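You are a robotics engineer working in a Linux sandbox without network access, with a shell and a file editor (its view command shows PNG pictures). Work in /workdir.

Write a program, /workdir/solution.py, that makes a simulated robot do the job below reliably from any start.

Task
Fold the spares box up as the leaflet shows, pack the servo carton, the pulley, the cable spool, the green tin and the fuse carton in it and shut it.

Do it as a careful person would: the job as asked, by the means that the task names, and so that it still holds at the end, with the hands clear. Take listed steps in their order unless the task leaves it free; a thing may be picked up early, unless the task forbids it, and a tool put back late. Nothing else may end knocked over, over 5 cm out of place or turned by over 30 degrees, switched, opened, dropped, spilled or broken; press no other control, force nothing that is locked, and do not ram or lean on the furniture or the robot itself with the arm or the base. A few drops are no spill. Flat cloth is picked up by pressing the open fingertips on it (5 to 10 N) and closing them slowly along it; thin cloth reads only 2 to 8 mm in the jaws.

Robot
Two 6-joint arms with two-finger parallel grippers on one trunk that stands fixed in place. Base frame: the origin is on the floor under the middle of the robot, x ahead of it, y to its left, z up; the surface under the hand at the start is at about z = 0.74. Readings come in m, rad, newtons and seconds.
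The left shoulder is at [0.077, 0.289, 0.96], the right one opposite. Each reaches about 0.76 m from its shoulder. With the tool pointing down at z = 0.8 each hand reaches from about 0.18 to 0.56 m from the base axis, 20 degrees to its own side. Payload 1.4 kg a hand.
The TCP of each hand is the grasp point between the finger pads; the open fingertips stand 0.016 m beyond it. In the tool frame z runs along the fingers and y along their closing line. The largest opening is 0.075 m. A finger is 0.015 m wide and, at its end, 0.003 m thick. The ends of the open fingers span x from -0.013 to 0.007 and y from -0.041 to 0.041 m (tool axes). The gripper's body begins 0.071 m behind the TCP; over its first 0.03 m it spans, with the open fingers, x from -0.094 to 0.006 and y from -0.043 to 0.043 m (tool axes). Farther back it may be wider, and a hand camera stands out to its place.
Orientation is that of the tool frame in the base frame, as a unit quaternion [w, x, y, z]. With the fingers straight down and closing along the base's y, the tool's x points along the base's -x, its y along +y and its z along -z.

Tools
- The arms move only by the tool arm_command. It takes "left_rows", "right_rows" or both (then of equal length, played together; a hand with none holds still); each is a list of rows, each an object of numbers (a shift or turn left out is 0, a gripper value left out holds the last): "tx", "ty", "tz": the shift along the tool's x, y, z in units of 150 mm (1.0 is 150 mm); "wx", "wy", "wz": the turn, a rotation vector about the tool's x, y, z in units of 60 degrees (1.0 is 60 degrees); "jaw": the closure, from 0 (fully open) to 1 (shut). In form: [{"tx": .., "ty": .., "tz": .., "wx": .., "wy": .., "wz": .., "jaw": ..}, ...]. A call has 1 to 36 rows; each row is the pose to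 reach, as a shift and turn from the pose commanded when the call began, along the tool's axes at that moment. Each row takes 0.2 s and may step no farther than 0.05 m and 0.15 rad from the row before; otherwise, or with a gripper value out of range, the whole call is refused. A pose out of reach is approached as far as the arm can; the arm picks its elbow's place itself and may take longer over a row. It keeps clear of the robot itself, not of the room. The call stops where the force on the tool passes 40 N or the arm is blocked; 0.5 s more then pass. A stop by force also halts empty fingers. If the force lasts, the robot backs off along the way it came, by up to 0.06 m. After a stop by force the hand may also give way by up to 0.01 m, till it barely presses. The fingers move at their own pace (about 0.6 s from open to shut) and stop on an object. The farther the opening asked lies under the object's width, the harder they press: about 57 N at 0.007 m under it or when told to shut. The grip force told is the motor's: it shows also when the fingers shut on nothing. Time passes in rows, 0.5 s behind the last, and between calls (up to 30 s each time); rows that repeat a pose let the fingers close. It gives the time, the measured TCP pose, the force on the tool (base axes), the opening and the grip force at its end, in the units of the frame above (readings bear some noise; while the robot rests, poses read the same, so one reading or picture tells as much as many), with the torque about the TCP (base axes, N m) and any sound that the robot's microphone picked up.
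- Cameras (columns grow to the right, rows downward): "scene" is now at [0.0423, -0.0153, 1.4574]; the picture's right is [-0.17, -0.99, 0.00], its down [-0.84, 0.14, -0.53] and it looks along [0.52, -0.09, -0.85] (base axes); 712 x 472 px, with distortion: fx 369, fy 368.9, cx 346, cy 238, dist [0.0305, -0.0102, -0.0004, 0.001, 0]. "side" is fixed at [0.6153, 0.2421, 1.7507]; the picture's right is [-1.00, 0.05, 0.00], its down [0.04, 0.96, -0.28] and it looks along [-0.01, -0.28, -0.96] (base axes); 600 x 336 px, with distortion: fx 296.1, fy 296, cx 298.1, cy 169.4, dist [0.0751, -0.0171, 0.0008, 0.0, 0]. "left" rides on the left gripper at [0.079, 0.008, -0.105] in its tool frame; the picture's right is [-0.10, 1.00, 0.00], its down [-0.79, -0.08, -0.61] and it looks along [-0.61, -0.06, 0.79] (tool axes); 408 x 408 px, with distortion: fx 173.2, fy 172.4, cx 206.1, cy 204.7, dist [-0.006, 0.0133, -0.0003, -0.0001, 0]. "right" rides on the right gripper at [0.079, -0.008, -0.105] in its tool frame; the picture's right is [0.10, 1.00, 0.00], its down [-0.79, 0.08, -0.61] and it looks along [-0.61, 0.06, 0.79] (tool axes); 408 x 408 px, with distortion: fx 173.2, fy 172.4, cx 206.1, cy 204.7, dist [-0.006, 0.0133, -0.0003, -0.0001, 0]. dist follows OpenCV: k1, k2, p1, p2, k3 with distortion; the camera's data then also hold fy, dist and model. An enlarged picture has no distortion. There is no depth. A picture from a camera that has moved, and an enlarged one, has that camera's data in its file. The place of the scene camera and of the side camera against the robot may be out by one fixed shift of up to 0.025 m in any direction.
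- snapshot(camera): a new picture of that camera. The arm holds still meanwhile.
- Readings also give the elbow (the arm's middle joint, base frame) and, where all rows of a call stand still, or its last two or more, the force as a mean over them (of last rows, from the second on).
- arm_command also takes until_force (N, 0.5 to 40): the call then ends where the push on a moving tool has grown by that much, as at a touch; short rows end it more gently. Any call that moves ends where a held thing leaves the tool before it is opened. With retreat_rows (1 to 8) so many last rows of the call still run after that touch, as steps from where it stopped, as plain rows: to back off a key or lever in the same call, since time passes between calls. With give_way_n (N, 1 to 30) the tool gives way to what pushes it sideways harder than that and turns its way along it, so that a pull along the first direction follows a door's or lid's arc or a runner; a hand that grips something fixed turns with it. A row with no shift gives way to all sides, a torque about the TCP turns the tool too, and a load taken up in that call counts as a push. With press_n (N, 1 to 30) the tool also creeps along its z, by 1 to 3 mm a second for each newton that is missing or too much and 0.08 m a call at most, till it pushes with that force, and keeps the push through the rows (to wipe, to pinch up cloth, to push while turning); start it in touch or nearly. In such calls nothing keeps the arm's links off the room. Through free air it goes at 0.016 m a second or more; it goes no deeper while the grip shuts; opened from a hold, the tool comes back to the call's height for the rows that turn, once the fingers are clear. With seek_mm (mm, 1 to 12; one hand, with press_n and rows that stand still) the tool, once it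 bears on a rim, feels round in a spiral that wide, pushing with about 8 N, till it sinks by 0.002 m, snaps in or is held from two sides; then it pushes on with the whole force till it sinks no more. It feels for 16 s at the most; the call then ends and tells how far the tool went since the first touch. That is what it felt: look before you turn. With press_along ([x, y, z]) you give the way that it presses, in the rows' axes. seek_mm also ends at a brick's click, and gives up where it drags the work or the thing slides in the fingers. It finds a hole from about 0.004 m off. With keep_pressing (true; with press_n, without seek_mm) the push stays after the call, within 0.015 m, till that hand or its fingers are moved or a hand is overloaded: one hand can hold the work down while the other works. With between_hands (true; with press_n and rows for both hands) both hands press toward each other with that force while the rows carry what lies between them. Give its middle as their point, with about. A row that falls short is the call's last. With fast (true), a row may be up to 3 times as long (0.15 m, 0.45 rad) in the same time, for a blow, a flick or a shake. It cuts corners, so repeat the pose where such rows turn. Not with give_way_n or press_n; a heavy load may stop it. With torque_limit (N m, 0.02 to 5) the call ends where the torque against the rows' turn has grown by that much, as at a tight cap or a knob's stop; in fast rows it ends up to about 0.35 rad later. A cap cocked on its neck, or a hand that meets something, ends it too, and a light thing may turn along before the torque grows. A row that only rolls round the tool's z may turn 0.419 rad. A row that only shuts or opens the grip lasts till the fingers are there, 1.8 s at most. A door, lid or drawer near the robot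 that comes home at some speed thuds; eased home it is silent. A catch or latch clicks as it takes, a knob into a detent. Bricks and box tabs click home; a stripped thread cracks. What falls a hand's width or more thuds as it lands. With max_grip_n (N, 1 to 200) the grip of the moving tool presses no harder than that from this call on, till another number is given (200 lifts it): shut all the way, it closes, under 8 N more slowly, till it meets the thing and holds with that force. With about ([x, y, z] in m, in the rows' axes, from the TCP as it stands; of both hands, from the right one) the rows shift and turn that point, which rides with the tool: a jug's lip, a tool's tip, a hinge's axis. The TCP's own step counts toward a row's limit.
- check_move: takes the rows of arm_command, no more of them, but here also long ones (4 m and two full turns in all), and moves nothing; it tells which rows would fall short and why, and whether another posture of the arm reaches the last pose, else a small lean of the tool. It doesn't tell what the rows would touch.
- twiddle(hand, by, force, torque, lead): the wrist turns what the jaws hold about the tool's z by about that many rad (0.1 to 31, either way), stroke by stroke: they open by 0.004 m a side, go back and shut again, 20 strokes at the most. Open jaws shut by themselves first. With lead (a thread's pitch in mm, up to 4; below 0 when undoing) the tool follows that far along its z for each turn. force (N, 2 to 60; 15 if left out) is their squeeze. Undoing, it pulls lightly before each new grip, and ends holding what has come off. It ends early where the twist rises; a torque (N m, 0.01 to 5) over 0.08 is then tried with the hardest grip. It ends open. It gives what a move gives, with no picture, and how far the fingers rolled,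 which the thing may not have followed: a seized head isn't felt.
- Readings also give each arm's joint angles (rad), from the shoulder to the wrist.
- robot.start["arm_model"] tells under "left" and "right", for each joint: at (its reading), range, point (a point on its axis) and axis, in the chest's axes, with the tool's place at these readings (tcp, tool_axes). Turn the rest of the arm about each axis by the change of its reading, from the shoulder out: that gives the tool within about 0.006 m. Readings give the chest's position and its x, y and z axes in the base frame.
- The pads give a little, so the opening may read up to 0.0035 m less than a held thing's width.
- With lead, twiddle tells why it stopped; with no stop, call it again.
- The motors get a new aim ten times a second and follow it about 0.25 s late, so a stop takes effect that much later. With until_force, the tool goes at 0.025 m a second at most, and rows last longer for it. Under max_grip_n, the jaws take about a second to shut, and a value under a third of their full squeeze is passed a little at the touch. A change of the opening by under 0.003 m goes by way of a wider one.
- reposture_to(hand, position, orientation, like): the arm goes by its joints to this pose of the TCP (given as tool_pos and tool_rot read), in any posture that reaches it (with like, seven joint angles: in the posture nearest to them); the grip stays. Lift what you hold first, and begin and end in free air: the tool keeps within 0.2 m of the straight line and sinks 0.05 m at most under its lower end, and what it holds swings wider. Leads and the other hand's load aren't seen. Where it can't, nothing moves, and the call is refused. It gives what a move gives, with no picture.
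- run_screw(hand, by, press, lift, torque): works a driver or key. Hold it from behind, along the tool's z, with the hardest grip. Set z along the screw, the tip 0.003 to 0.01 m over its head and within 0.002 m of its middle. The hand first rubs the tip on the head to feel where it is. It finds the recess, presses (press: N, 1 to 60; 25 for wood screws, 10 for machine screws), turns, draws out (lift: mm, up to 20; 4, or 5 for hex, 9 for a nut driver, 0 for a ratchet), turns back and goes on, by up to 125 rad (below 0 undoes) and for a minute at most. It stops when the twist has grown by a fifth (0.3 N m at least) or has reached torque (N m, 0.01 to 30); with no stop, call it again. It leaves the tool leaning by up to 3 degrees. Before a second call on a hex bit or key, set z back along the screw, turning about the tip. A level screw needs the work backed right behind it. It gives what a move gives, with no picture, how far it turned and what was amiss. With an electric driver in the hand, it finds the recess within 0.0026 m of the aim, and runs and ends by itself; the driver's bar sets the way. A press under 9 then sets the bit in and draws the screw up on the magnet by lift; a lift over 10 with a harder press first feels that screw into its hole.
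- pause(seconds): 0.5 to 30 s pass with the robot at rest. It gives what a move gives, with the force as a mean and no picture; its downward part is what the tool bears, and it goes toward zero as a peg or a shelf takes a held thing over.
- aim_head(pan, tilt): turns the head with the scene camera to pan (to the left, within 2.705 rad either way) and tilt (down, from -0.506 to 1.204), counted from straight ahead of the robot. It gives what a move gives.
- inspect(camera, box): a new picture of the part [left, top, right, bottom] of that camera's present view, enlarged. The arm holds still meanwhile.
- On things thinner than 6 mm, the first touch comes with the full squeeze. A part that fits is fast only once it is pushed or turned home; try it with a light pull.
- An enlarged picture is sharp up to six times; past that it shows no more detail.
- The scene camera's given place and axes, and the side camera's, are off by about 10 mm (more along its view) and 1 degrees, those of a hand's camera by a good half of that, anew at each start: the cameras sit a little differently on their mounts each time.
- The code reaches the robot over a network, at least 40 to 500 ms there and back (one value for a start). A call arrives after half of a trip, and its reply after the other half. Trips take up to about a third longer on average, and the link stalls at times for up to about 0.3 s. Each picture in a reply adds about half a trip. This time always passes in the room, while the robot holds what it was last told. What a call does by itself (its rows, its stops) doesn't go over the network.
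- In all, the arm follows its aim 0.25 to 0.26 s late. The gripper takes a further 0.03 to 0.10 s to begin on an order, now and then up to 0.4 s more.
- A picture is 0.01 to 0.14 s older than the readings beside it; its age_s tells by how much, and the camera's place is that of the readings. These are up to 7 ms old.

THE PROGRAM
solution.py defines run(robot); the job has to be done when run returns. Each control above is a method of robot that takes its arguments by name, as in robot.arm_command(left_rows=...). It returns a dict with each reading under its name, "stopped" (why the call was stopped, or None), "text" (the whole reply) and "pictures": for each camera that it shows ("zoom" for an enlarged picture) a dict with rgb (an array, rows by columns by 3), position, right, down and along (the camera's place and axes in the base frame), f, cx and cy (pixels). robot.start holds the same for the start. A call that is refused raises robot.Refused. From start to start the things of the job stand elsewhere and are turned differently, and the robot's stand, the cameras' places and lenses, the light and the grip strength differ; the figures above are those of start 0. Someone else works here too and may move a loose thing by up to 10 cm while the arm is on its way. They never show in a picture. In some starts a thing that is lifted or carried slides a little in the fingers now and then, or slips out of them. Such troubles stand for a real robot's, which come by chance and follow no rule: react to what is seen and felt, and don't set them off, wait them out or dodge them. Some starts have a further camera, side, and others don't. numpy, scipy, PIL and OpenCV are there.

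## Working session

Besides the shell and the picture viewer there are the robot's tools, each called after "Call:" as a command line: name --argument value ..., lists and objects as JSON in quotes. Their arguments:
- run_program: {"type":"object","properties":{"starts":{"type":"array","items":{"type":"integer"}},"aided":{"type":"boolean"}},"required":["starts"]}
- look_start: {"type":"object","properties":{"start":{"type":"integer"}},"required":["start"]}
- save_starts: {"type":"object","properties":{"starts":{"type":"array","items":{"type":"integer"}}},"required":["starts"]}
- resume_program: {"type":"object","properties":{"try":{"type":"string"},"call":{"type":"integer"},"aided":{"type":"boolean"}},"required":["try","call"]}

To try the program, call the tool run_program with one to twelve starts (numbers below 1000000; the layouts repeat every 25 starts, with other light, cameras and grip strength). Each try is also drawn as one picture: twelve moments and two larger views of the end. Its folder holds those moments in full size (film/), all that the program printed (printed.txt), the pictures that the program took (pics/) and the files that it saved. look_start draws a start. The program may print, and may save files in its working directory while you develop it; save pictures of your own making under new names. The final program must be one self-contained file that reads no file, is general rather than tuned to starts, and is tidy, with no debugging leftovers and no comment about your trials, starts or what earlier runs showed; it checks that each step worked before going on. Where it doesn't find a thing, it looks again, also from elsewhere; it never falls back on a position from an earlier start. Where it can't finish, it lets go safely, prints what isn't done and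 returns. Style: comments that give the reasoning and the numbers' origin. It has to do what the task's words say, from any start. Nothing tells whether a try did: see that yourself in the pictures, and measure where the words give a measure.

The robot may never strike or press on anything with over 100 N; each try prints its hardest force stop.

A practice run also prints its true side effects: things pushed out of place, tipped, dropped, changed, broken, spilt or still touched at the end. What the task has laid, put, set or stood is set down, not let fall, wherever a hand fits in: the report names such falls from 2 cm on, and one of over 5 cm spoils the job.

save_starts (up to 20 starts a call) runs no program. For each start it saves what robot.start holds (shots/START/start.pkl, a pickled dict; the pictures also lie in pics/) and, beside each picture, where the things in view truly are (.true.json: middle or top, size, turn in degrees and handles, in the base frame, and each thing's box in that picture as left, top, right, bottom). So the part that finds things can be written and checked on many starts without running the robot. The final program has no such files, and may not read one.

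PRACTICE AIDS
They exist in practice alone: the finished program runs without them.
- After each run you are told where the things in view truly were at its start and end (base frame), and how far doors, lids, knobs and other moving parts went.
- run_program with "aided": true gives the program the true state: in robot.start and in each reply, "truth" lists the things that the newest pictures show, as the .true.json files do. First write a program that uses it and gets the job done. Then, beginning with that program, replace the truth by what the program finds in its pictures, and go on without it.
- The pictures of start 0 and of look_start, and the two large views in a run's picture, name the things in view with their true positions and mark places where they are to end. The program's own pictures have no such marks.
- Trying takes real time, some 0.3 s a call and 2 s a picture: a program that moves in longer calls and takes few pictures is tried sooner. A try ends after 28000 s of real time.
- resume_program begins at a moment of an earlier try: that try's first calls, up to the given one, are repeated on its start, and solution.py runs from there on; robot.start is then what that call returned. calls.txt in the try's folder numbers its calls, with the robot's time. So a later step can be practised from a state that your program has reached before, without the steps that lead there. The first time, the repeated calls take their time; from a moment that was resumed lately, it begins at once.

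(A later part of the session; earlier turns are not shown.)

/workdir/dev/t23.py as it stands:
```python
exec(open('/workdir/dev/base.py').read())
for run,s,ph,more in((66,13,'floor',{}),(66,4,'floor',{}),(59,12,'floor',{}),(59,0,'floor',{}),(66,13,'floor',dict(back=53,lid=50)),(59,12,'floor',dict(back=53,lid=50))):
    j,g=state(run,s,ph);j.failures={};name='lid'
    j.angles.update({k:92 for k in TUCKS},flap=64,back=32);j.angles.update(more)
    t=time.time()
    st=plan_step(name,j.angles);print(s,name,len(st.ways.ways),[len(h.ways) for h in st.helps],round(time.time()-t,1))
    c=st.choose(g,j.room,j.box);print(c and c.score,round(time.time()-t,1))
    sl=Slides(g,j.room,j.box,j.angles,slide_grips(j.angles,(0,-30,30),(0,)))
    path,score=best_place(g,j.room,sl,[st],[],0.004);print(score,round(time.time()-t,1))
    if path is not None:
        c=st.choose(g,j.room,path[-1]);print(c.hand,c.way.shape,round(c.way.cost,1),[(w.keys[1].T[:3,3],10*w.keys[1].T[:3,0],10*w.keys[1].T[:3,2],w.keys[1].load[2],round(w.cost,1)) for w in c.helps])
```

```bash
cd /workdir/dev; cat p7_job.py
```

```text
# ---------------------------------------------------------------- the job

# A step that scores this much is done where the box stands.
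EASY = 14.0
# How often one move may fail before the job is given up.
PATIENCE = 3


class Job:
    def __init__(self, rig):
        self.rig, self.angles = rig, {}
        self.box = self.room = self.scene = None
        self.done, self.failures, self.move, self.rolled = set(), {}, None, False
        # Where the things were last seen, and where those that are packed stand in the box.
        self.things, self.packed = {}, {}
        # The tray's pose now and before it was drawn nearer.
        self.tray, self.home, self.drawn = None, None, False

    # ------------------------------------------------------------ looking

    def look_round(self):
        """Finds the blank, calibrates the arms and the scene camera on it, and maps the room."""
        rig = self.rig
        rig.take(rig.robot.aim_head(pan=0.0, tilt=1.0))
        pictures = [rig.picture('scene')]
        rig.play({hand: [Key(parked(hand), 75)] for hand in SIDE}, step=40, hold=1)
        camera, why = pictures[0].told, 'the blank is not in view'
        for _ in range(4):
            pictures.append(rig.picture('scene'))
            before = find_blank(pictures[-1], camera)
            if before is None:
                continue
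            box = camera @ inverse(before.camera)
            box = on_table(*box[:2, 3], yaw_of(box))
            # Till the camera is calibrated, things may stand 35 mm from where they seem to.
            self.room = Room(pictures, camera, box, doubt=35)
            try:
                self.box = calibrate(rig, self.room, box, pictures)
            except Failed as failure:
                why = str(failure)
                log('FAILED', why)
                self.park()
                continue
            pictures.append(rig.picture('scene'))
            after = fit_box(pictures[-1], before.camera, spread(25, 1.5), widest=5)
            corners = [pictures[-1].flat(apply(inverse(fit.camera), RIM[::100])) for fit in (before, after)]
            if after.share > 0.7 and np.abs(corners[0] - corners[1]).max() < 2.5:
                self.scene = self.box @ after.camera
                self.room = Room(pictures, self.scene, self.box)
                self.tray = self.room.tray
                return
            why = 'the blank was moved meanwhile'
            log('FAILED', why)
        raise Failed(why)

    def fit(self, hand, doubt, guesses=({},)):
        """Lays the model over what a hand camera sees, from the best of these guesses at the creases in doubt."""
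        camera, picture = self.rig[hand].camera, self.rig.picture(hand)
        doubt = {**{k: 6.0 for k, a in self.angles.items() if a and a != 90}, **doubt}
        # The things' colours would be taken for those of card and table.
        for name, T in self.packed.items():
            picture.hide(apply(inverse(camera) @ self.box @ T, THINGS[name].corners(CARD)))
        if self.rig[hand].load is not None:
            picture.hide(apply(inverse(camera) @ self.rig[hand].at, self.rig[hand].load))

        def best_fit(box):
            guess = inverse(box) @ camera
            cov = level_play(guess, 8, 3) + spread(1.0, 0.4)
            return max((fit_box(picture, guess, cov, {**self.angles, **more}, doubt, widest=14) for more in guesses), key=lambda fit: fit.count)

        fit = best_fit(self.box)
        if fit.share < 0.75:
            box = search_box(picture, camera, {**self.angles, **guesses[0]}, self.box)
            fit = max(fit, fit if box is None else best_fit(box), key=lambda fit: fit.count)
        log('   fit', hand, fit.count, round(fit.share, 2), *[f"{''.join(w[0] for w in k.split())}{fit.angles[k]:.0f}({fit.doubt[k]:.0f})" for k in doubt if fit.doubt[k] < 0.8 * doubt[k]])
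        return fit

    def refresh(self, hand, doubt=None, guesses=({},)):
        """Measures the box's place, and the creases in doubt, from the hand camera as it stands."""
        arm, fit = self.rig[hand], self.fit(hand, doubt or {}, guesses)
        if fit.count < 90 or fit.share < 0.55:
            raise Failed('the box does not look as it should')
        # Keep the spot under the fingers exact when the pose is laid flat on the table.
        seen = arm.camera @ inverse(fit.camera)
        spot = apply(inverse(seen), [*arm.at[:2, 3], TABLE_Z])
        self.box = on_table(*(arm.at[:3, 3] - rot(UP, yaw_of(seen)) @ spot)[:2], yaw_of(seen))
        log('   box', self.box[:2, 3], round(yaw_of(self.box), 1))
        return fit

    def view(self, spot, distance, sights=(-UP,)):
        """Brings a hand camera to look at a spot (in the box frame); returns that hand."""
        ways = Ways(viewpoints(np.asarray(spot, float), distance, np.array(sights)), box_points(self.angles, also=self.shapes()))
        choice = choose(self.rig, self.room, self.box, ways)
        if choice is None:
            raise Failed('no hand can get a view there')
        self.park(other(choice.hand))
        self.go(choice.hand, choice.way.keys[0].within(self.box))
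        return choice.hand

    def shapes(self):
        """The shapes that the box may spring or fall into at this stage, its last known one first."""
        if 'lid' in self.angles:
            shapes = [{'back': back, 'lid': lid} for back, lid in ((33, 0), (50, 25), (53, 50), (70, 70), (85, 85), (88, 92))]
        elif 'back' in self.angles:
            shapes = [{'floor': floor, 'back': back} for floor, back in ((33, 0), (42, 0), (0, 33), (15, 18), (0, 15), (0, 0))]
        elif 'top' in self.angles and 'front' not in self.done:
            bends = ((0, 25, 0), (15, 28, 0), (38, 28, 0)) + ((52, 45, 8), (52, 52, 45), (52, 48, 63), (89, 76, 104)) * self.rolled
            shapes = [dict(zip(('front', 'top', 'inner'), bend)) for bend in bends]
        else:
            shapes = []
        return [{**self.angles, **shape} for shape in [{}, *shapes]]

    def relocate(self):
        """Finds the box with the scene camera, and measures it anew from above."""
        picture = self.rig.picture('scene')
        for near in (self.box, None):
            found = []
            for shape in self.shapes():
                box = search_box(picture, self.scene, shape, near)
                if box is not None:
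                    guess = inverse(box) @ self.scene
                    found.append((fit_box(picture, guess, level_play(guess, 8, 3) + spread(1.0, 0.2), shape, widest=5).count, box, shape))
            if found:
                _, self.box, self.angles = max(found, key=lambda match: match[0])
                try:
                    return self.measure(self.view([0, 50, 0], 330))
                except Failed:
                    self.park()
        raise Failed('the box cannot be found')

    def measure(self, hand):
        """Measures every crease that is free to move and can be made out."""
        self.measure_shape(hand)
        doubt = {name: 15.0 for name, angle in self.angles.items() if angle != 90 and name in (*SIDES, *EARS, *TUCKS)}
        fit = self.refresh(hand, doubt)
        self.angles.update({name: max(0.0, fit.angles[name]) for name in doubt if fit.doubt[name] < 4})

    def measure_shape(self, hand):
        """Finds out which of its possible shapes the box is in."""
        shapes = self.shapes()
        names = [name for name in ('front', 'top', 'inner', 'floor', 'back', 'lid') if len({shape.get(name) for shape in shapes}) > 1]
        fit = self.refresh(hand, dict.fromkeys(names, 10), shapes)
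        self.angles.update({name: max(0.0, fit.angles.get(name, 0)) for name in names})
        if 'floor' in names:
            # Either the tray stands tipped or the lid is in the air.
            bend = max(fit.angles['floor'] + fit.angles['back'], 0)
            self.angles.update({'floor': bend, 'back': 0} if self.angles['floor'] > 20 else {'floor': 0, 'back': bend})

    # ------------------------------------------------------------ getting about

    def go(self, hand, key):
        walls, back = box_points(self.angles), inverse(np.eye(4) if self.box is None else self.box)
        travel(self.rig, self.room, hand, key, lambda points: walls.query(apply(back, points))[0])

    def park(self, *hands):
        for hand in hands or SIDE:
            if np.abs(gap(self.rig[hand].key.T, parked(hand))[:3]).max() > 10:
                self.go(hand, Key(parked(hand)))

    def rise(self, hand, height):
        """Lifts a hand to this height over the table. An arm at full stretch can do so only if it draws in as well."""
        arm = self.rig[hand]
        inwards, lift = unit((shoulder(hand) - arm.at[:3, 3]) * [1, 1, 0]), TABLE_Z + height - arm.at[2, 3]
        ends = [pose(inwards * mm + UP * lift * part) @ arm.at for part in (1, 0.6, 0.3) for mm in range(0, 61, 10)]
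        if lift > 5:
            self.rig.move(hand, max(ends, key=lambda T: min(0.03, arm.model.slack(arm.model.joints_for(T)))), step=12, hold=1)

    def clear(self):
        """Lets go of whatever the hands touch, lifts them off the work and parks them."""
        for hand, arm in self.rig.arms.items():
            if arm.load is not None:
                self.put_aside(hand)
            arm.trim, low = np.zeros(6), arm.at[2, 3] < TABLE_Z + 110
            self.rig.move(hand, *[Key(arm.at, min(75.0, arm.width + 25 * low) if arm.width > 1 else 0)] * 3)
            # The lid reaches up to 140 mm when it lifts off the table.
            self.rise(hand, 150 if 'back' in self.angles else 110)
            if arm.adrift:
                self.rig.jump(hand, arm.key.T)
        self.park()

    def take_hold(self, hand, key, grip=200):
        """Comes down to a key in the box frame, and either grips the wall there or presses on the card."""
        rig, key = self.rig, key.within(self.box)
        rig.move(hand, key.raised(40), key.raised(8), key.raised(0), step=14)
        if key.jaw == ASTRIDE:
            rig.grip(hand, 0, 5, max_grip_n=grip)
        # In some postures the joints' friction reads as 20 N and trips the force stop; a lighter press has to do then.
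        for part in (1, 0.75, 0.55):
            stopped = rig.move(hand, Key(key.T, 0 if key.jaw == ASTRIDE else key.jaw, key.load[:3] * part), step=14, hold=1)
            T(self, hand, 'holds')
            if not stopped:
                return
        raise Failed(f'the {hand} hand could not take hold of the box')

    def let_go(self, hand, jaw, rise=70):
        key = self.rig[hand].key.raised(0)
        self.rig.move(hand, key, *[key.with_jaw(jaw)] * 3, key.raised(rise).with_jaw(jaw), hold=1)

    def begin(self, choice, doubt=None):
        """Brings the hand over its work and looks at it, with the other one parked or holding the box."""
        hand, helper, planned = choice.hand, other(choice.hand), self.box

        def look(which):
            fit = self.refresh(which, doubt)
            if np.linalg.norm(apply(self.box, RIM[::100]) - apply(planned, RIM[::100]), axis=1).max() > 45:
                raise Failed('the box is not where it was')
            return fit

        if choice.helps:
            self.park(hand)
            self.go(helper, choice.helps[0].keys[0].within(self.box))
            look(helper)
            self.take_hold(helper, choice.helps[0].keys[1])
        else:
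            self.park(helper)
        self.go(hand, choice.way.keys[0].within(self.box))
        return look(hand)

    def end(self, choice):
        self.let_go(other(choice.hand), choice.helps[0].keys[1].jaw)

    def slide(self, path):
        """Drags the box along these poses, taking a new grip where an arm's range ends."""
        rig, grips = self.rig, slide_grips(self.angles, (0, -15, 15, -30, 30), (0, -30, 30))
        while len(path) > 1:
            best = None
            for hand, arm in rig.arms.items():
                margins = np.minimum.accumulate(grips.margins(arm.model, self.room, path))
                values = np.where(margins >= TIGHT, margins - grips.cost + 4 * np.arange(len(path))[:, None], -np.inf)
                values[0], values[-1] = -np.inf, values[-1] + 8
                end, way = np.unravel_index(values.argmax(), values.shape)
                if values[end, way] > (best.score if best else -np.inf):
                    best, last = Choice(values[end, way], hand, grips.ways[way]), end
            if best is None:
                raise Failed('no hand can slide the box on')
            hand, key = best.hand, best.way.keys[1]
            self.begin(best)
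            self.take_hold(hand, key, 40)
            # The table's friction is 0.4 of the press.
            drag = -0.4 * key.load[2] * unit(path[last][:3, 3] - path[0][:3, 3] + 1e-6)
            if rig.move(hand, *[Key(box @ key.T, None, key.load[:3] + drag) for box in path[1:last + 1]], step=12, turn=4, hold=1):
                raise Failed('the box would not slide')
            T(self, hand, f'slid {last}/{len(path) - 1}')
            self.box, path = path[last], path[last:]
            rig.move(hand, Key(rig[hand].at))
            self.let_go(hand, key.jaw)
            self.refresh(hand)

    def pending(self):
        """The moves that are left, in the leaflet's order; those of one group may go in any order."""
        done, tipped_up = self.done, self.angles.get('floor', 0) > 0
        tucks = [name for name in TUCKS if name not in done]
        groups = [[name for name in group if name not in done] for group in (SIDES, EARS, ['top'], ['front'])]
        # Wings and flap are folded while the tray stands tipped and the lid lies on the table.
        groups += [['back'] * bool(tucks and not tipped_up), tucks, ['floor'] * bool(tucks or tipped_up)]
        groups += [[name for name in group if name not in done] for group in (['things'], THINGS, ['tray'], ['lid'])]
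        return [group for group in groups if group]

    def next_move(self):
        """The easiest of the next moves and how to do it; the box is slid to a better place first if that helps."""
        names, *later = self.pending()
        steps = {name: self.packing(name) if name in THINGS else plan_step(name, self.angles) for name in names}
        for name, step in steps.items():
            step.shuffled(self.failures.get(name, 0))

        def easiest():
            choices = {name: step.choose(self.rig, self.room, self.box) for name, step in steps.items()}
            # The box fills up as it is packed, so there the hardest thing goes first.
            self.move = (min if names[0] in THINGS else max)(names, key=lambda name: choices[name].score if choices[name] else -np.inf)
            return choices[self.move]

        choice = easiest()
        # The flat blank has nothing to grip, so it is slid as little as may be.
        flat = all(self.angles.get(side, 0) <= 55 for side in SIDES)
        if choice is None or choice.score < (3 if flat or self.move in THINGS else EASY):
            ahead, then = dict(self.angles), []
            for group in [] if flat else [names] + [group for group in later if group[0] in LEAVES][:2]:
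< truncated lines 280-355 >
...e=shove) for t in tilts])
        T(self, hand, f'stroke {span(tilts[-1]):.0f}')
        return None if stopped else tilts[-1]

    def press_over(self, hand, s, bend):
        """Presses a standing flap over, with the inner tip far enough in for the flap's edge to pass."""
        rig = self.rig
        angles = np.linspace(90, bend, 6)
        if not rig.move(hand, s.key(0, 75, press=0, above=8), s.key(0, 75, press=0), *[s.key(0, 75, press=10)] * 2,
                        *[s.over(a, min(s.press, a / 7)) for a in angles], step=3, turn=4, hold=1, max_grip_n=20):
            rig.pause(SET)
        T(self, hand, f'over {bend:.0f}')
        rig.move(hand, s.over(120, 10), s.over(90, 8), s.key(10, 75, press=4), step=6)

    def crease(self, name, choice, length, least, bend=None):
        """Folds a flap that lies on the table till it rests at 'least' degrees or more.

        With a bend, it is stood up and then pressed over that far at least once; a bend of 0 only stands it up.
        """
        rig, hand, s = self.rig, choice.hand, choice.way.straddle
        creases = {name: 15, 'inner': 10} if name == 'top' else {name: 15}
        self.angles.setdefault(name, 0.0)
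        up, closing = bend is not None, ((18, 26, 34)[VARIANT() % 3] if name == 'flap' else 34)
        fit, presses, best = self.begin(choice, creases), 0, 0
        for _ in range(14):
            self.angles.update({k: max(0.0, fit.angles[k]) for k in creases})
            rest = self.angles[name] + 0.87 * self.angles['inner'] if name == 'top' else self.angles[name]
            log('  rest', round(rest), changes(rig.reply))
            # Pressing it over again adds less each time, so the demand eases.
            if rest >= least - 2 * max(presses - 1, 0) and (presses or not bend):
                return
            if presses > 2 and rest < best + 1.5:
                break
            best = max(best, rest)
            if bend and rest > 50:
                s = s.moved(min(1.45 * length, 71 - length * cos(rest)), self.box)
                rig.move(hand, s.key(0, 75, press=0, above=55), s.key(0, 75, press=0, above=20))
                self.press_over(hand, s, bend)
                self.angles[name], presses = bend * KEPT, presses + 1
            else:
                s = s.moved(min(68.5 - length * cos(rest), 75 - length), self.box)
                rig.move(hand, s.key(-3, 75, press=0, above=20))
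                # While the flap is flat, only the pad's last 3 mm bear on it, so that stroke is short. The
                # wall top shares its bend with the inner wall, and needs a long one to keep any of it.
                tilts = (0, 3, 6, 10, 14, 18) if rest < 6 else (2, 8, 13, 19, 25, 30)
                tilt = self.stroke(hand, s, length, rest, tilts if up else (*tilts, tilts[-1] / 2 + 18, 37)) or 0
                if not tilt:
                    s.press = 19.0
                self.angles[name] = min(rest + 15, 45) if up else self.angles[name] + 8
                # Under about 25 degrees of rest, closing the jaws only drags the box along.
                if up and tilt and rest > 22 and not rig.move(hand, s.closed(min(30, closing)), s.closed(closing), step=3, hold=2):
                    self.angles[name] = 60
                if tilt and (self.angles[name] == 60 or not up):
                    rig.pause(SET / 2)
                    T(self, hand, 'held')
                rig.move(hand, s.key(tilt, 75, press=8), s.key(tilt / 3, 75, press=0, above=3))
            rig.move(hand, s.key(0, 75, press=0, above=70), hold=1)
            fit = self.refresh(hand, creases, [{}, {name: rest}])
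            if fit.angles.get('floor', 0) < self.angles.get('floor', 0) - 10:
                raise Failed('the tray has fallen back')
        raise Failed(f'the {name} would not fold')

    def ear(self, name, choice):
        rig, hand, side = self.rig, choice.hand, PANELS[name][0]
        self.angles.setdefault(name, 0.0)
        self.angles[side] = min(self.begin(choice).angles[side], 89)
        keys = [key.within(self.box) for key in ear_keys(name, self.angles[side], choice.way.lean, choice.way.rolls, 10)[0]]
        stopped = rig.move(hand, keys[0].raised(50), *keys, hold=1)
        T(self, hand, 'bent')
        if stopped or rig[hand].lag > 18:
            raise Failed(f'the {name} jammed')
        rig.settle(hand, 2.5)
        rig.pause(SET)
        T(self, hand, 'held')
        rig.move(hand, keys[9].raised(0), keys[8].raised(0), keys[8].raised(60), hold=1)
        self.end(choice)
        fit = self.refresh(hand, {name: 15}, [{name: angle} for angle in (88, 45, 0)])
        T(self, hand, 'left')
        # An ear that is well in hardly shows against the card behind it.
        self.angles[name] = fit.angles[name] if fit.doubt[name] < 5 else 88
        if self.angles[name] < 65:
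            raise Failed(f'the {name} sprang back')

    def front(self, choice):
        """Raises the front wall, rolls its top and the inner wall over the ears, and gets the tabs into their slots."""
        self.begin(choice)
        for _ in range(3):
            if self.angles.get('front', 0) < 27:
                self.raise_front(choice.hand, choice.way.shape)
        if self.angles['front'] < 27:
            raise Failed('the front wall would not stay up')
        clicks = self.rig.clicks
        self.roll_front(choice.hand, choice.way.shape)
        locked = self.lock_front(choice, clicks + 2)
        if not locked:
            raise Failed('the tabs did not click home')
        self.angles.update(LEAVES['front'])

    def raise_front(self, hand, shape):
        rig, keys = self.rig, [key.within(self.box) for key in front_keys(RAISE, *shape)]
        rig.move(hand, keys[0].raised(50), keys[0], step=12, hold=1, max_grip_n=200)
        rig.settle(hand)
        if rig.move(hand, *keys[1:], step=6, hold=1):
            raise Failed('the front wall would not rise')
        T(self, hand, 'lift')
        rig.pause(SET / 2)
        start = front_keys(ROLL, *shape)[0].within(self.box)
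        rig.move(hand, *[key.raised(0).with_jaw(30) for key in keys[-2:3:-1]], keys[4].raised(50).with_jaw(30), start.raised(40), hold=1)
        self.measure_shape(hand)
        T(self, hand, 'lifted')

    def astride(self, shape, z, opening, press=0.0):
        return front_keys([(-71 + opening / 2, z, 0, -press, 0, opening)], *shape)[0].within(self.box)

    def roll_front(self, hand, shape):
        """Ends with the doubled wall between the fingers, near its foot."""
        rig, arm = self.rig, self.rig[hand]
        keys = [key.within(self.box) for key in front_keys(roll_path(self.angles), *shape)]
        rig.move(hand, keys[0].raised(40), keys[0], step=12, hold=1, max_grip_n=200)
        rig.settle(hand)
        self.rolled = True
        for k, key in enumerate(keys[1:-3]):
            if rig.move(hand, key, step=8, hold=1):
                raise Failed('the front wall would not roll')
            tab(self, hand, f'key {k + 1}')
        for _ in range(7):
            rig.move(hand, *keys[-3:-1], step=6, hold=1)
            height = arm.at[2, 3] - TABLE_Z
            tab(self, hand, 'down')
            # High up, a squeeze bends the inner wall down, so that the hand gets lower next time. Low down,
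            # the tabs scrape over the floor, and they jam there unless the hand rises as it closes.
            rig.move(hand, self.astride(shape, min(height - 4, 38) if height > 25 else max(height + 8, 15), 10), step=3, hold=2)
            tab(self, hand, 'closed')
            if height <= 25 and arm.width < 15:
                return
            rig.move(hand, keys[-3].raised(height - 31), step=6)
        raise Failed('the inner wall would not go down')

    def lock_front(self, choice, clicks):
        """Squeezes the doubled wall till both tabs have clicked, if need be with the other hand pressing on its top."""
        rig, hand, helper, shape = self.rig, choice.hand, other(choice.hand), choice.way.shape

        # A squeeze draws the tabs over their slots, but its friction keeps them from sinking; so it is eased in turns.
        def squeeze(*forces):
            for force in forces:
                if rig.clicks < clicks:
                    rig.move(hand, self.astride(shape, 13, 10, 5).with_jaw(0 if force else 13), step=3, hold=6, max_grip_n=force or 200)
                    tab(self, hand, f'SQUEEZE {force}')

        squeeze(0, 20)
        self.end(choice)
        if rig.clicks < clicks:
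            self.box = pose(self.box[:3, 1] * (self.box[:3, 1] @ (rig[hand].at - rig[hand].key.T)[:3, 3])) @ self.box
            above, key = (key.within(self.box) for key in choice.helps[1].keys)
            self.go(helper, above)
            rig.move(helper, key.raised(12), hold=1)
            rig.settle(helper)
            rig.move(helper, key.raised(2), *[key.raised(0).towards(key, part) for part in (0.3, 0.6, 1)], step=4, hold=4)
            tab(self, helper, 'PRESSED')
            squeeze(0, 24, 0, 36, 0, 200, 0)
            rig.move(helper, key.raised(0), above, hold=1)
        for jaw in (13, ASTRIDE):
            rig.grip(hand, jaw, 2, max_grip_n=200)
        rig.move(hand, rig[hand].key.raised(70), hold=1)
        tab(self, hand, 'left')
        return rig.clicks >= clicks

    def tip(self, choice):
        """Takes the tray through some angles by a side wall. It may turn in the pinch; then it is put back."""
        rig, hand, G, turns = self.rig, choice.hand, choice.way.G, choice.way.turns
        self.begin(choice)
        key = tipping(G, turns[0]).with_jaw(30).within(self.box)
        rig.move(hand, key.raised(50), key.raised(0), hold=1)
        rig.settle(hand, 2.5)
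        rig.grip(hand, 0, 6, max_grip_n=200)
        for start, deg in zip(turns, turns[1:]) if rig[hand].width > 1 else ():
            rig.move(hand, *[tipping(G, a).within(self.box) for a in np.linspace(start, deg, 9)[1:]], turn=5, hold=1)
            T(self, hand, f'tipped {deg}')
            self.angles.update({'floor': deg, 'back': 0})
            if deg == max(turns):
                rig.pause(SET)
            elif deg > start:
                fit = self.fit(hand, {'floor': 10}, [{'floor': deg * part} for part in (1, 0.6, 0.2)])
                if fit.angles['floor'] + 3 * fit.doubt['floor'] < deg - 8:
                    rig.move(hand, *[tipping(G, a).within(self.box) for a in np.linspace(deg, deg - fit.angles['floor'], 4)], turn=5)
                    break
        self.let_go(hand, 30)
        self.angles.setdefault('back', 0.0)
        self.measure_shape(hand)
        T(self, hand, 'left')

    def back(self, choice):
        """Bends the back wall's crease by tipping the tray up. It stays tipped, with the lid flat on the table."""
        self.tip(choice)
        if not self.angles['floor']:
            raise Failed('the back wall would not stay bent')

    def lay_down(self, choice):
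        self.tip(choice)
        if self.angles['floor']:
            raise Failed('the box would not stand level')

    def lower(self, hand, key):
        """Pushes down to a key, harder and harder. Tells whether the hand got there."""
        for more in (0, 2.5, 5):
            stopped = self.rig.move(hand, Key(key.T, 0, key.load[:3] - more * UP), step=6, hold=2)
            if stopped or (self.rig[hand].at - key.T)[2, 3] < 3 + more:
                return not stopped
        return False

    def shut(self, choice):
        """Swings the lid over, tucks its flap in and presses it home, and then looks whether it stays."""
        rig, hand, helper, shape = self.rig, choice.hand, other(choice.hand), choice.way.shape
        log('shut', shape, ints(choice.helps[0].keys[1].T[:3, 3]), ints(10 * choice.helps[0].keys[1].T[:3, 0]), ints(10 * choice.helps[0].keys[1].T[:3, 2]), {k: round(v) for k, v in self.angles.items() if v != 90})
        self.angles.setdefault('lid', 0.0)
        fit = self.begin(choice, {'back': 10, 'lid': 5})
        self.angles.update({name: max(0.0, fit.angles[name]) for name in ('back', 'lid')})
        swing, tuck, home = ([key.within(self.box) for key in lid_keys(rows, *shape)] for rows in
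                             (swing_rows(self.angles['back'], self.angles['lid']), tuck_rows(self.angles['flap']), HOME_ROWS))
        hold = rig[helper].key
        if self.angles['back'] + self.angles['lid'] <= AJAR:
            self.angles.update(back=53, lid=50)
            self.tuck_in(hand, swing, tuck, hold)
        rig.move(hand, home[0].raised(8), home[1], step=10, hold=1)
        lidlog(self, hand, 'on top')
        rig.move(helper, hold.raised(0), hold.T @ pose([0, 0, -25]), pose(40 * UP) @ hold.T @ pose([0, 0, -25]), step=8, hold=1)
        rig.move(hand, home[2], step=5)
        self.lower(hand, home[3])
        rig.settle(hand)
        lidlog(self, hand, 'home')
        # The longer the creases are held, the less they spring.
        rig.pause(SET)
        rig.move(hand, home[3].raised(0), home[3].raised(12), home[3].raised(60), step=6, hold=1)
        lidlog(self, hand, 'left')
        self.angles.update(back=88, lid=92)
        # From the side, a lid that gapes by 2 degrees stands out against the table.
        self.measure_shape(self.view([0, -40, 40], 290, [rot(EY, deg) @ -UP for deg in (-42, 42)]))
        for _ in range(2): lidlog(self, hand, 'later'); rig.pause(20)
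        if self.angles['back'] + self.angles['lid'] < 175:
            raise Failed('the lid does not stay shut')

    def tuck_in(self, hand, swing, tuck, hold):
        """Takes the lid over till its flap is a third of the way in, while the other hand holds the box."""
        rig, inwards = self.rig, self.box[:3, 1]

        def brace(newtons):
            rig.move(other(hand), Key(hold.T, 0, hold.load[:3] + newtons * inwards), hold=1)

        rig.move(hand, pose(12 * inwards) @ swing[0].T, hold=1)
        rig.settle(hand, 2.5)
        brace(2)
        for key in swing:
            rig.move(hand, key, step=10, hold=1)
            if key in swing[-6:]: lidlog(self, hand, 'swing')
        if not self.lower(hand, tuck[0]):
            raise Failed("the lid's wings would not go in")
        # While the lid's crease sets, the back wall sinks back till the wings meet the ears. That fixes the flap's place.
        brace(-3.5)
        rig.settle(hand, 2.5)
        lidlog(self, hand, 'low')
        rig.pause(SET)
        for k, key in enumerate(tuck[1:]):
            rig.move(hand, key, step=4, hold=1)
            if k in (0, 3, 6):
                rig.settle(hand)
            lidlog(self, hand, f'tuck {k + 1}')
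        # The finger leaves the flap level, since any rise would drag it out.
        out = pose(-10 * inwards) @ tuck[-1].T
        rig.move(hand, Key(tuck[-1].T, 0, -1.5 * UP), Key(out, 0, -UP), step=3, hold=2)
        lidlog(self, hand, 'off')
        rig[hand].trim = np.zeros(6)
        rig.move(hand, pose(50 * UP - 8 * inwards) @ out, step=10)
```

```bash
cd /workdir/dev; sed -n 276,358p p7_job.py; time python3 t23.py 2>&1 | tail -40
```

```text
        flat = all(self.angles.get(side, 0) <= 55 for side in SIDES)
        if choice is None or choice.score < (3 if flat or self.move in THINGS else EASY):
            ahead, then = dict(self.angles), []
            for group in [] if flat else [names] + [group for group in later if group[0] in LEAVES][:2]:
                then += [plan_step(name, ahead) for name in group if group is not names]
                for done in group:
                    ahead.update(LEAVES.get(done, {}))
            slides = (Shifts if flat else Slides)(self.rig, self.room, self.box, self.angles, slide_grips(self.angles, (0, -30, 30), (0,)))
            path, scores = best_place(self.rig, self.room, slides, list(steps.values()), then, 0.1 if flat else 0.004)
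            if path is not None and (choice is None or (scores.min() if self.move in THINGS else scores.max()) > choice.score + 2):
                self.slide(path)
                choice = easiest()
        if choice is None:
            raise Failed(f'no hand can get at the {self.move}')
        log('==', self.move, choice.hand, round(choice.score), 'cost', round(choice.way.cost, 1), [(round(w.cost, 1), w.keys[1].jaw) for w in choice.helps], 't', round(self.rig.reply['time_s']))
        return choice

    def work(self):
        """Does all moves. After a failure the hands are cleared and the box is measured anew."""
        lost = False
        while self.pending():
            try:
                if lost:
                    self.clear()
                    self.relocate()
                    lost = False
                self.move = self.pending()[0][0]
                if self.move in ('things', 'tray'):
                    {'things': self.get_ready, 'tray': self.put_back_tray}[self.move]()
                else:
                    self.do(self.next_move())
                self.done.add(self.move)
                keep(self.move.replace(' ', '_'), self)
            except Failed as failure:
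                self.failures[self.move], lost = self.failures.get(self.move, 0) + 1, True
                if self.move in THINGS:
                    self.done.discard('things')
                log('FAILED', failure, changes(self.rig.reply))
                if self.failures[self.move] > PATIENCE:
                    raise

    def do(self, choice):
        name = self.move
        if name in SIDES:
            self.crease(name, choice, 45, 77.5, 145)
        elif name in TUCKS:
            # The wings have to go in by themselves, which takes a rest of 86 degrees; the flap is to stay springy.
            self.crease(name, choice, *((35.2, 50, 0) if name == 'flap' else (36.2, 86, 165)))
            self.rise(choice.hand, 150)
            self.measure_shape(choice.hand)
        elif name in EARS:
            self.ear(name, choice)
        elif name in THINGS:
            self.pack(name, choice)
        elif name == 'top':
            self.crease(name, choice, 50.4, 22)
        else:
            {'front': self.front, 'back': self.back, 'floor': self.lay_down, 'lid': self.shut}[name](choice)

    # ------------------------------------------------------------ folding

    def stroke(self, hand, s, length, rest, tilts):
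        """Lifts a flap from its rest by tilting the hand. Returns the hand's tilt, or None if it was stopped."""
        rig, arm, press = self.rig, self.rig[hand], s.press

        def span(tilt):
            rise = min(length, s.inset * sin(max(tilt, 0)) + length * sin(rest))
            return s.inset * cos(tilt) + max(1.5, math.sqrt(length ** 2 - rise ** 2))

        # The jaws take up their slack under a light press, since tips that slide under load trip the
        # force stop. The squeeze acts against the pinning tip's friction, about half of the press.
        reach, shove = span(0), press / 4 if rest < 15 else 0
        if (rig.move(hand, s.key(-3, 75, press=0, above=8), s.key(-3, 75, press=0, above=3), s.key(-3, 75, press=0),
                     *[s.key(-3, 75, press=6)] * 2, *[s.key(-3, reach, reach - 2, press=6)] * 4, s.key(-3, reach, reach - 2, press=press / 1.5),
                     *[s.key(-3, reach, reach - 2, shove=shove)] * 2, *[s.key(-3, reach, reach - 9, shove=shove)] * 2,
                     step=14, max_grip_n=0.46 * press + shove / 2)):
            T(self, hand, 'stopped')
            return None
        short = min(0.0, arm.width + 1.5 - span(0))
        stopped = rig.move(hand, *[s.key(t, span(t), span(t) + short - 9, shove=shove) for t in tilts])
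        T(self, hand, f'stroke {span(tilts[-1]):.0f}')
        return None if stopped else tilts[-1]

13 lid 521 [40] 4.4
None 4.4
place (440 -260 140) (5) evals 36 cost 94
[4.6] 16.2
right (0, 60, array([-42.,   0.,   0.]), array([10.6, 10.6, -0. ])) 3.4 [(array([ 83.5, -70.6,  52.4]), array([1.9, 8.1, 5.6]), array([-5.6,  5.6, -6.2]), np.float64(-12.0), np.float64(7.2))]
4 lid 521 [40] 4.3
None 4.3
place (440 -260 140) (4) evals 42 cost 137
[4.2] 17.0
right (0, 60, array([-42.,   0.,   0.]), array([10.6, 10.6, -0. ])) 3.4 [(array([ 83.5, -70.6,  52.4]), array([1.9, 8.1, 5.6]), array([-5.6,  5.6, -6.2]), np.float64(-12.0), np.float64(7.2))]
12 lid 521 [40] 4.3
None 4.3
place (440 -260 140) (2) evals 46 cost 313
[1.5] 18.2
right (0, 90, array([-42.,   0.,   0.]), array([10.6, 10.6, -0. ])) 3.4 [(array([ 83.5, -70.6,  52.4]), array([1.9, 8.1, 5.6]), array([-5.6,  5.6, -6.2]), np.float64(-12.0), np.float64(7.2))]
0 lid 521 [40] 4.2
None 4.3
place (440 -260 140) (5) evals 55 cost 653
[5.1] 20.8
right (0, 60, array([-42.,   0.,   0.]), array([10.6, 10.6, -0. ])) 3.4 [(array([ 83.5, -70.6,  52.4]), array([1.9, 8.1, 5.6]), array([-5.6,  5.6, -6.2]), np.float64(-12.0), np.float64(7.2))]
13 lid 495 [40] 4.5
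None 4.5
place (400 -220 140) (7) evals 100 cost 66
[7.3] 21.3
right (-25, 60, array([-42.,   0.,   0.]), array([10.6, 10.6, -0. ])) 5.4 [(array([ 53.5, -70.6,  52.4]), array([1.9, 8.1, 5.6]), array([-5.6,  5.6, -6.2]), np.float64(-12.0), np.float64(4.7))]
12 lid 495 [40] 4.4
None 4.4
place (440 -260 140) (5) evals 100 cost 277
[5.2] 21.2
right (0, 90, array([-42.,   0.,   0.]), array([10.6, 10.6, -0. ])) 3.4 [(array([ 83.5, -70.6,  52.4]), array([1.9, 8.1, 5.6]), array([-5.6,  5.6, -6.2]), np.float64(-12.0), np.float64(7.2))]
real	2m8.652s
user	1m58.625s
sys	0m9.653s
```

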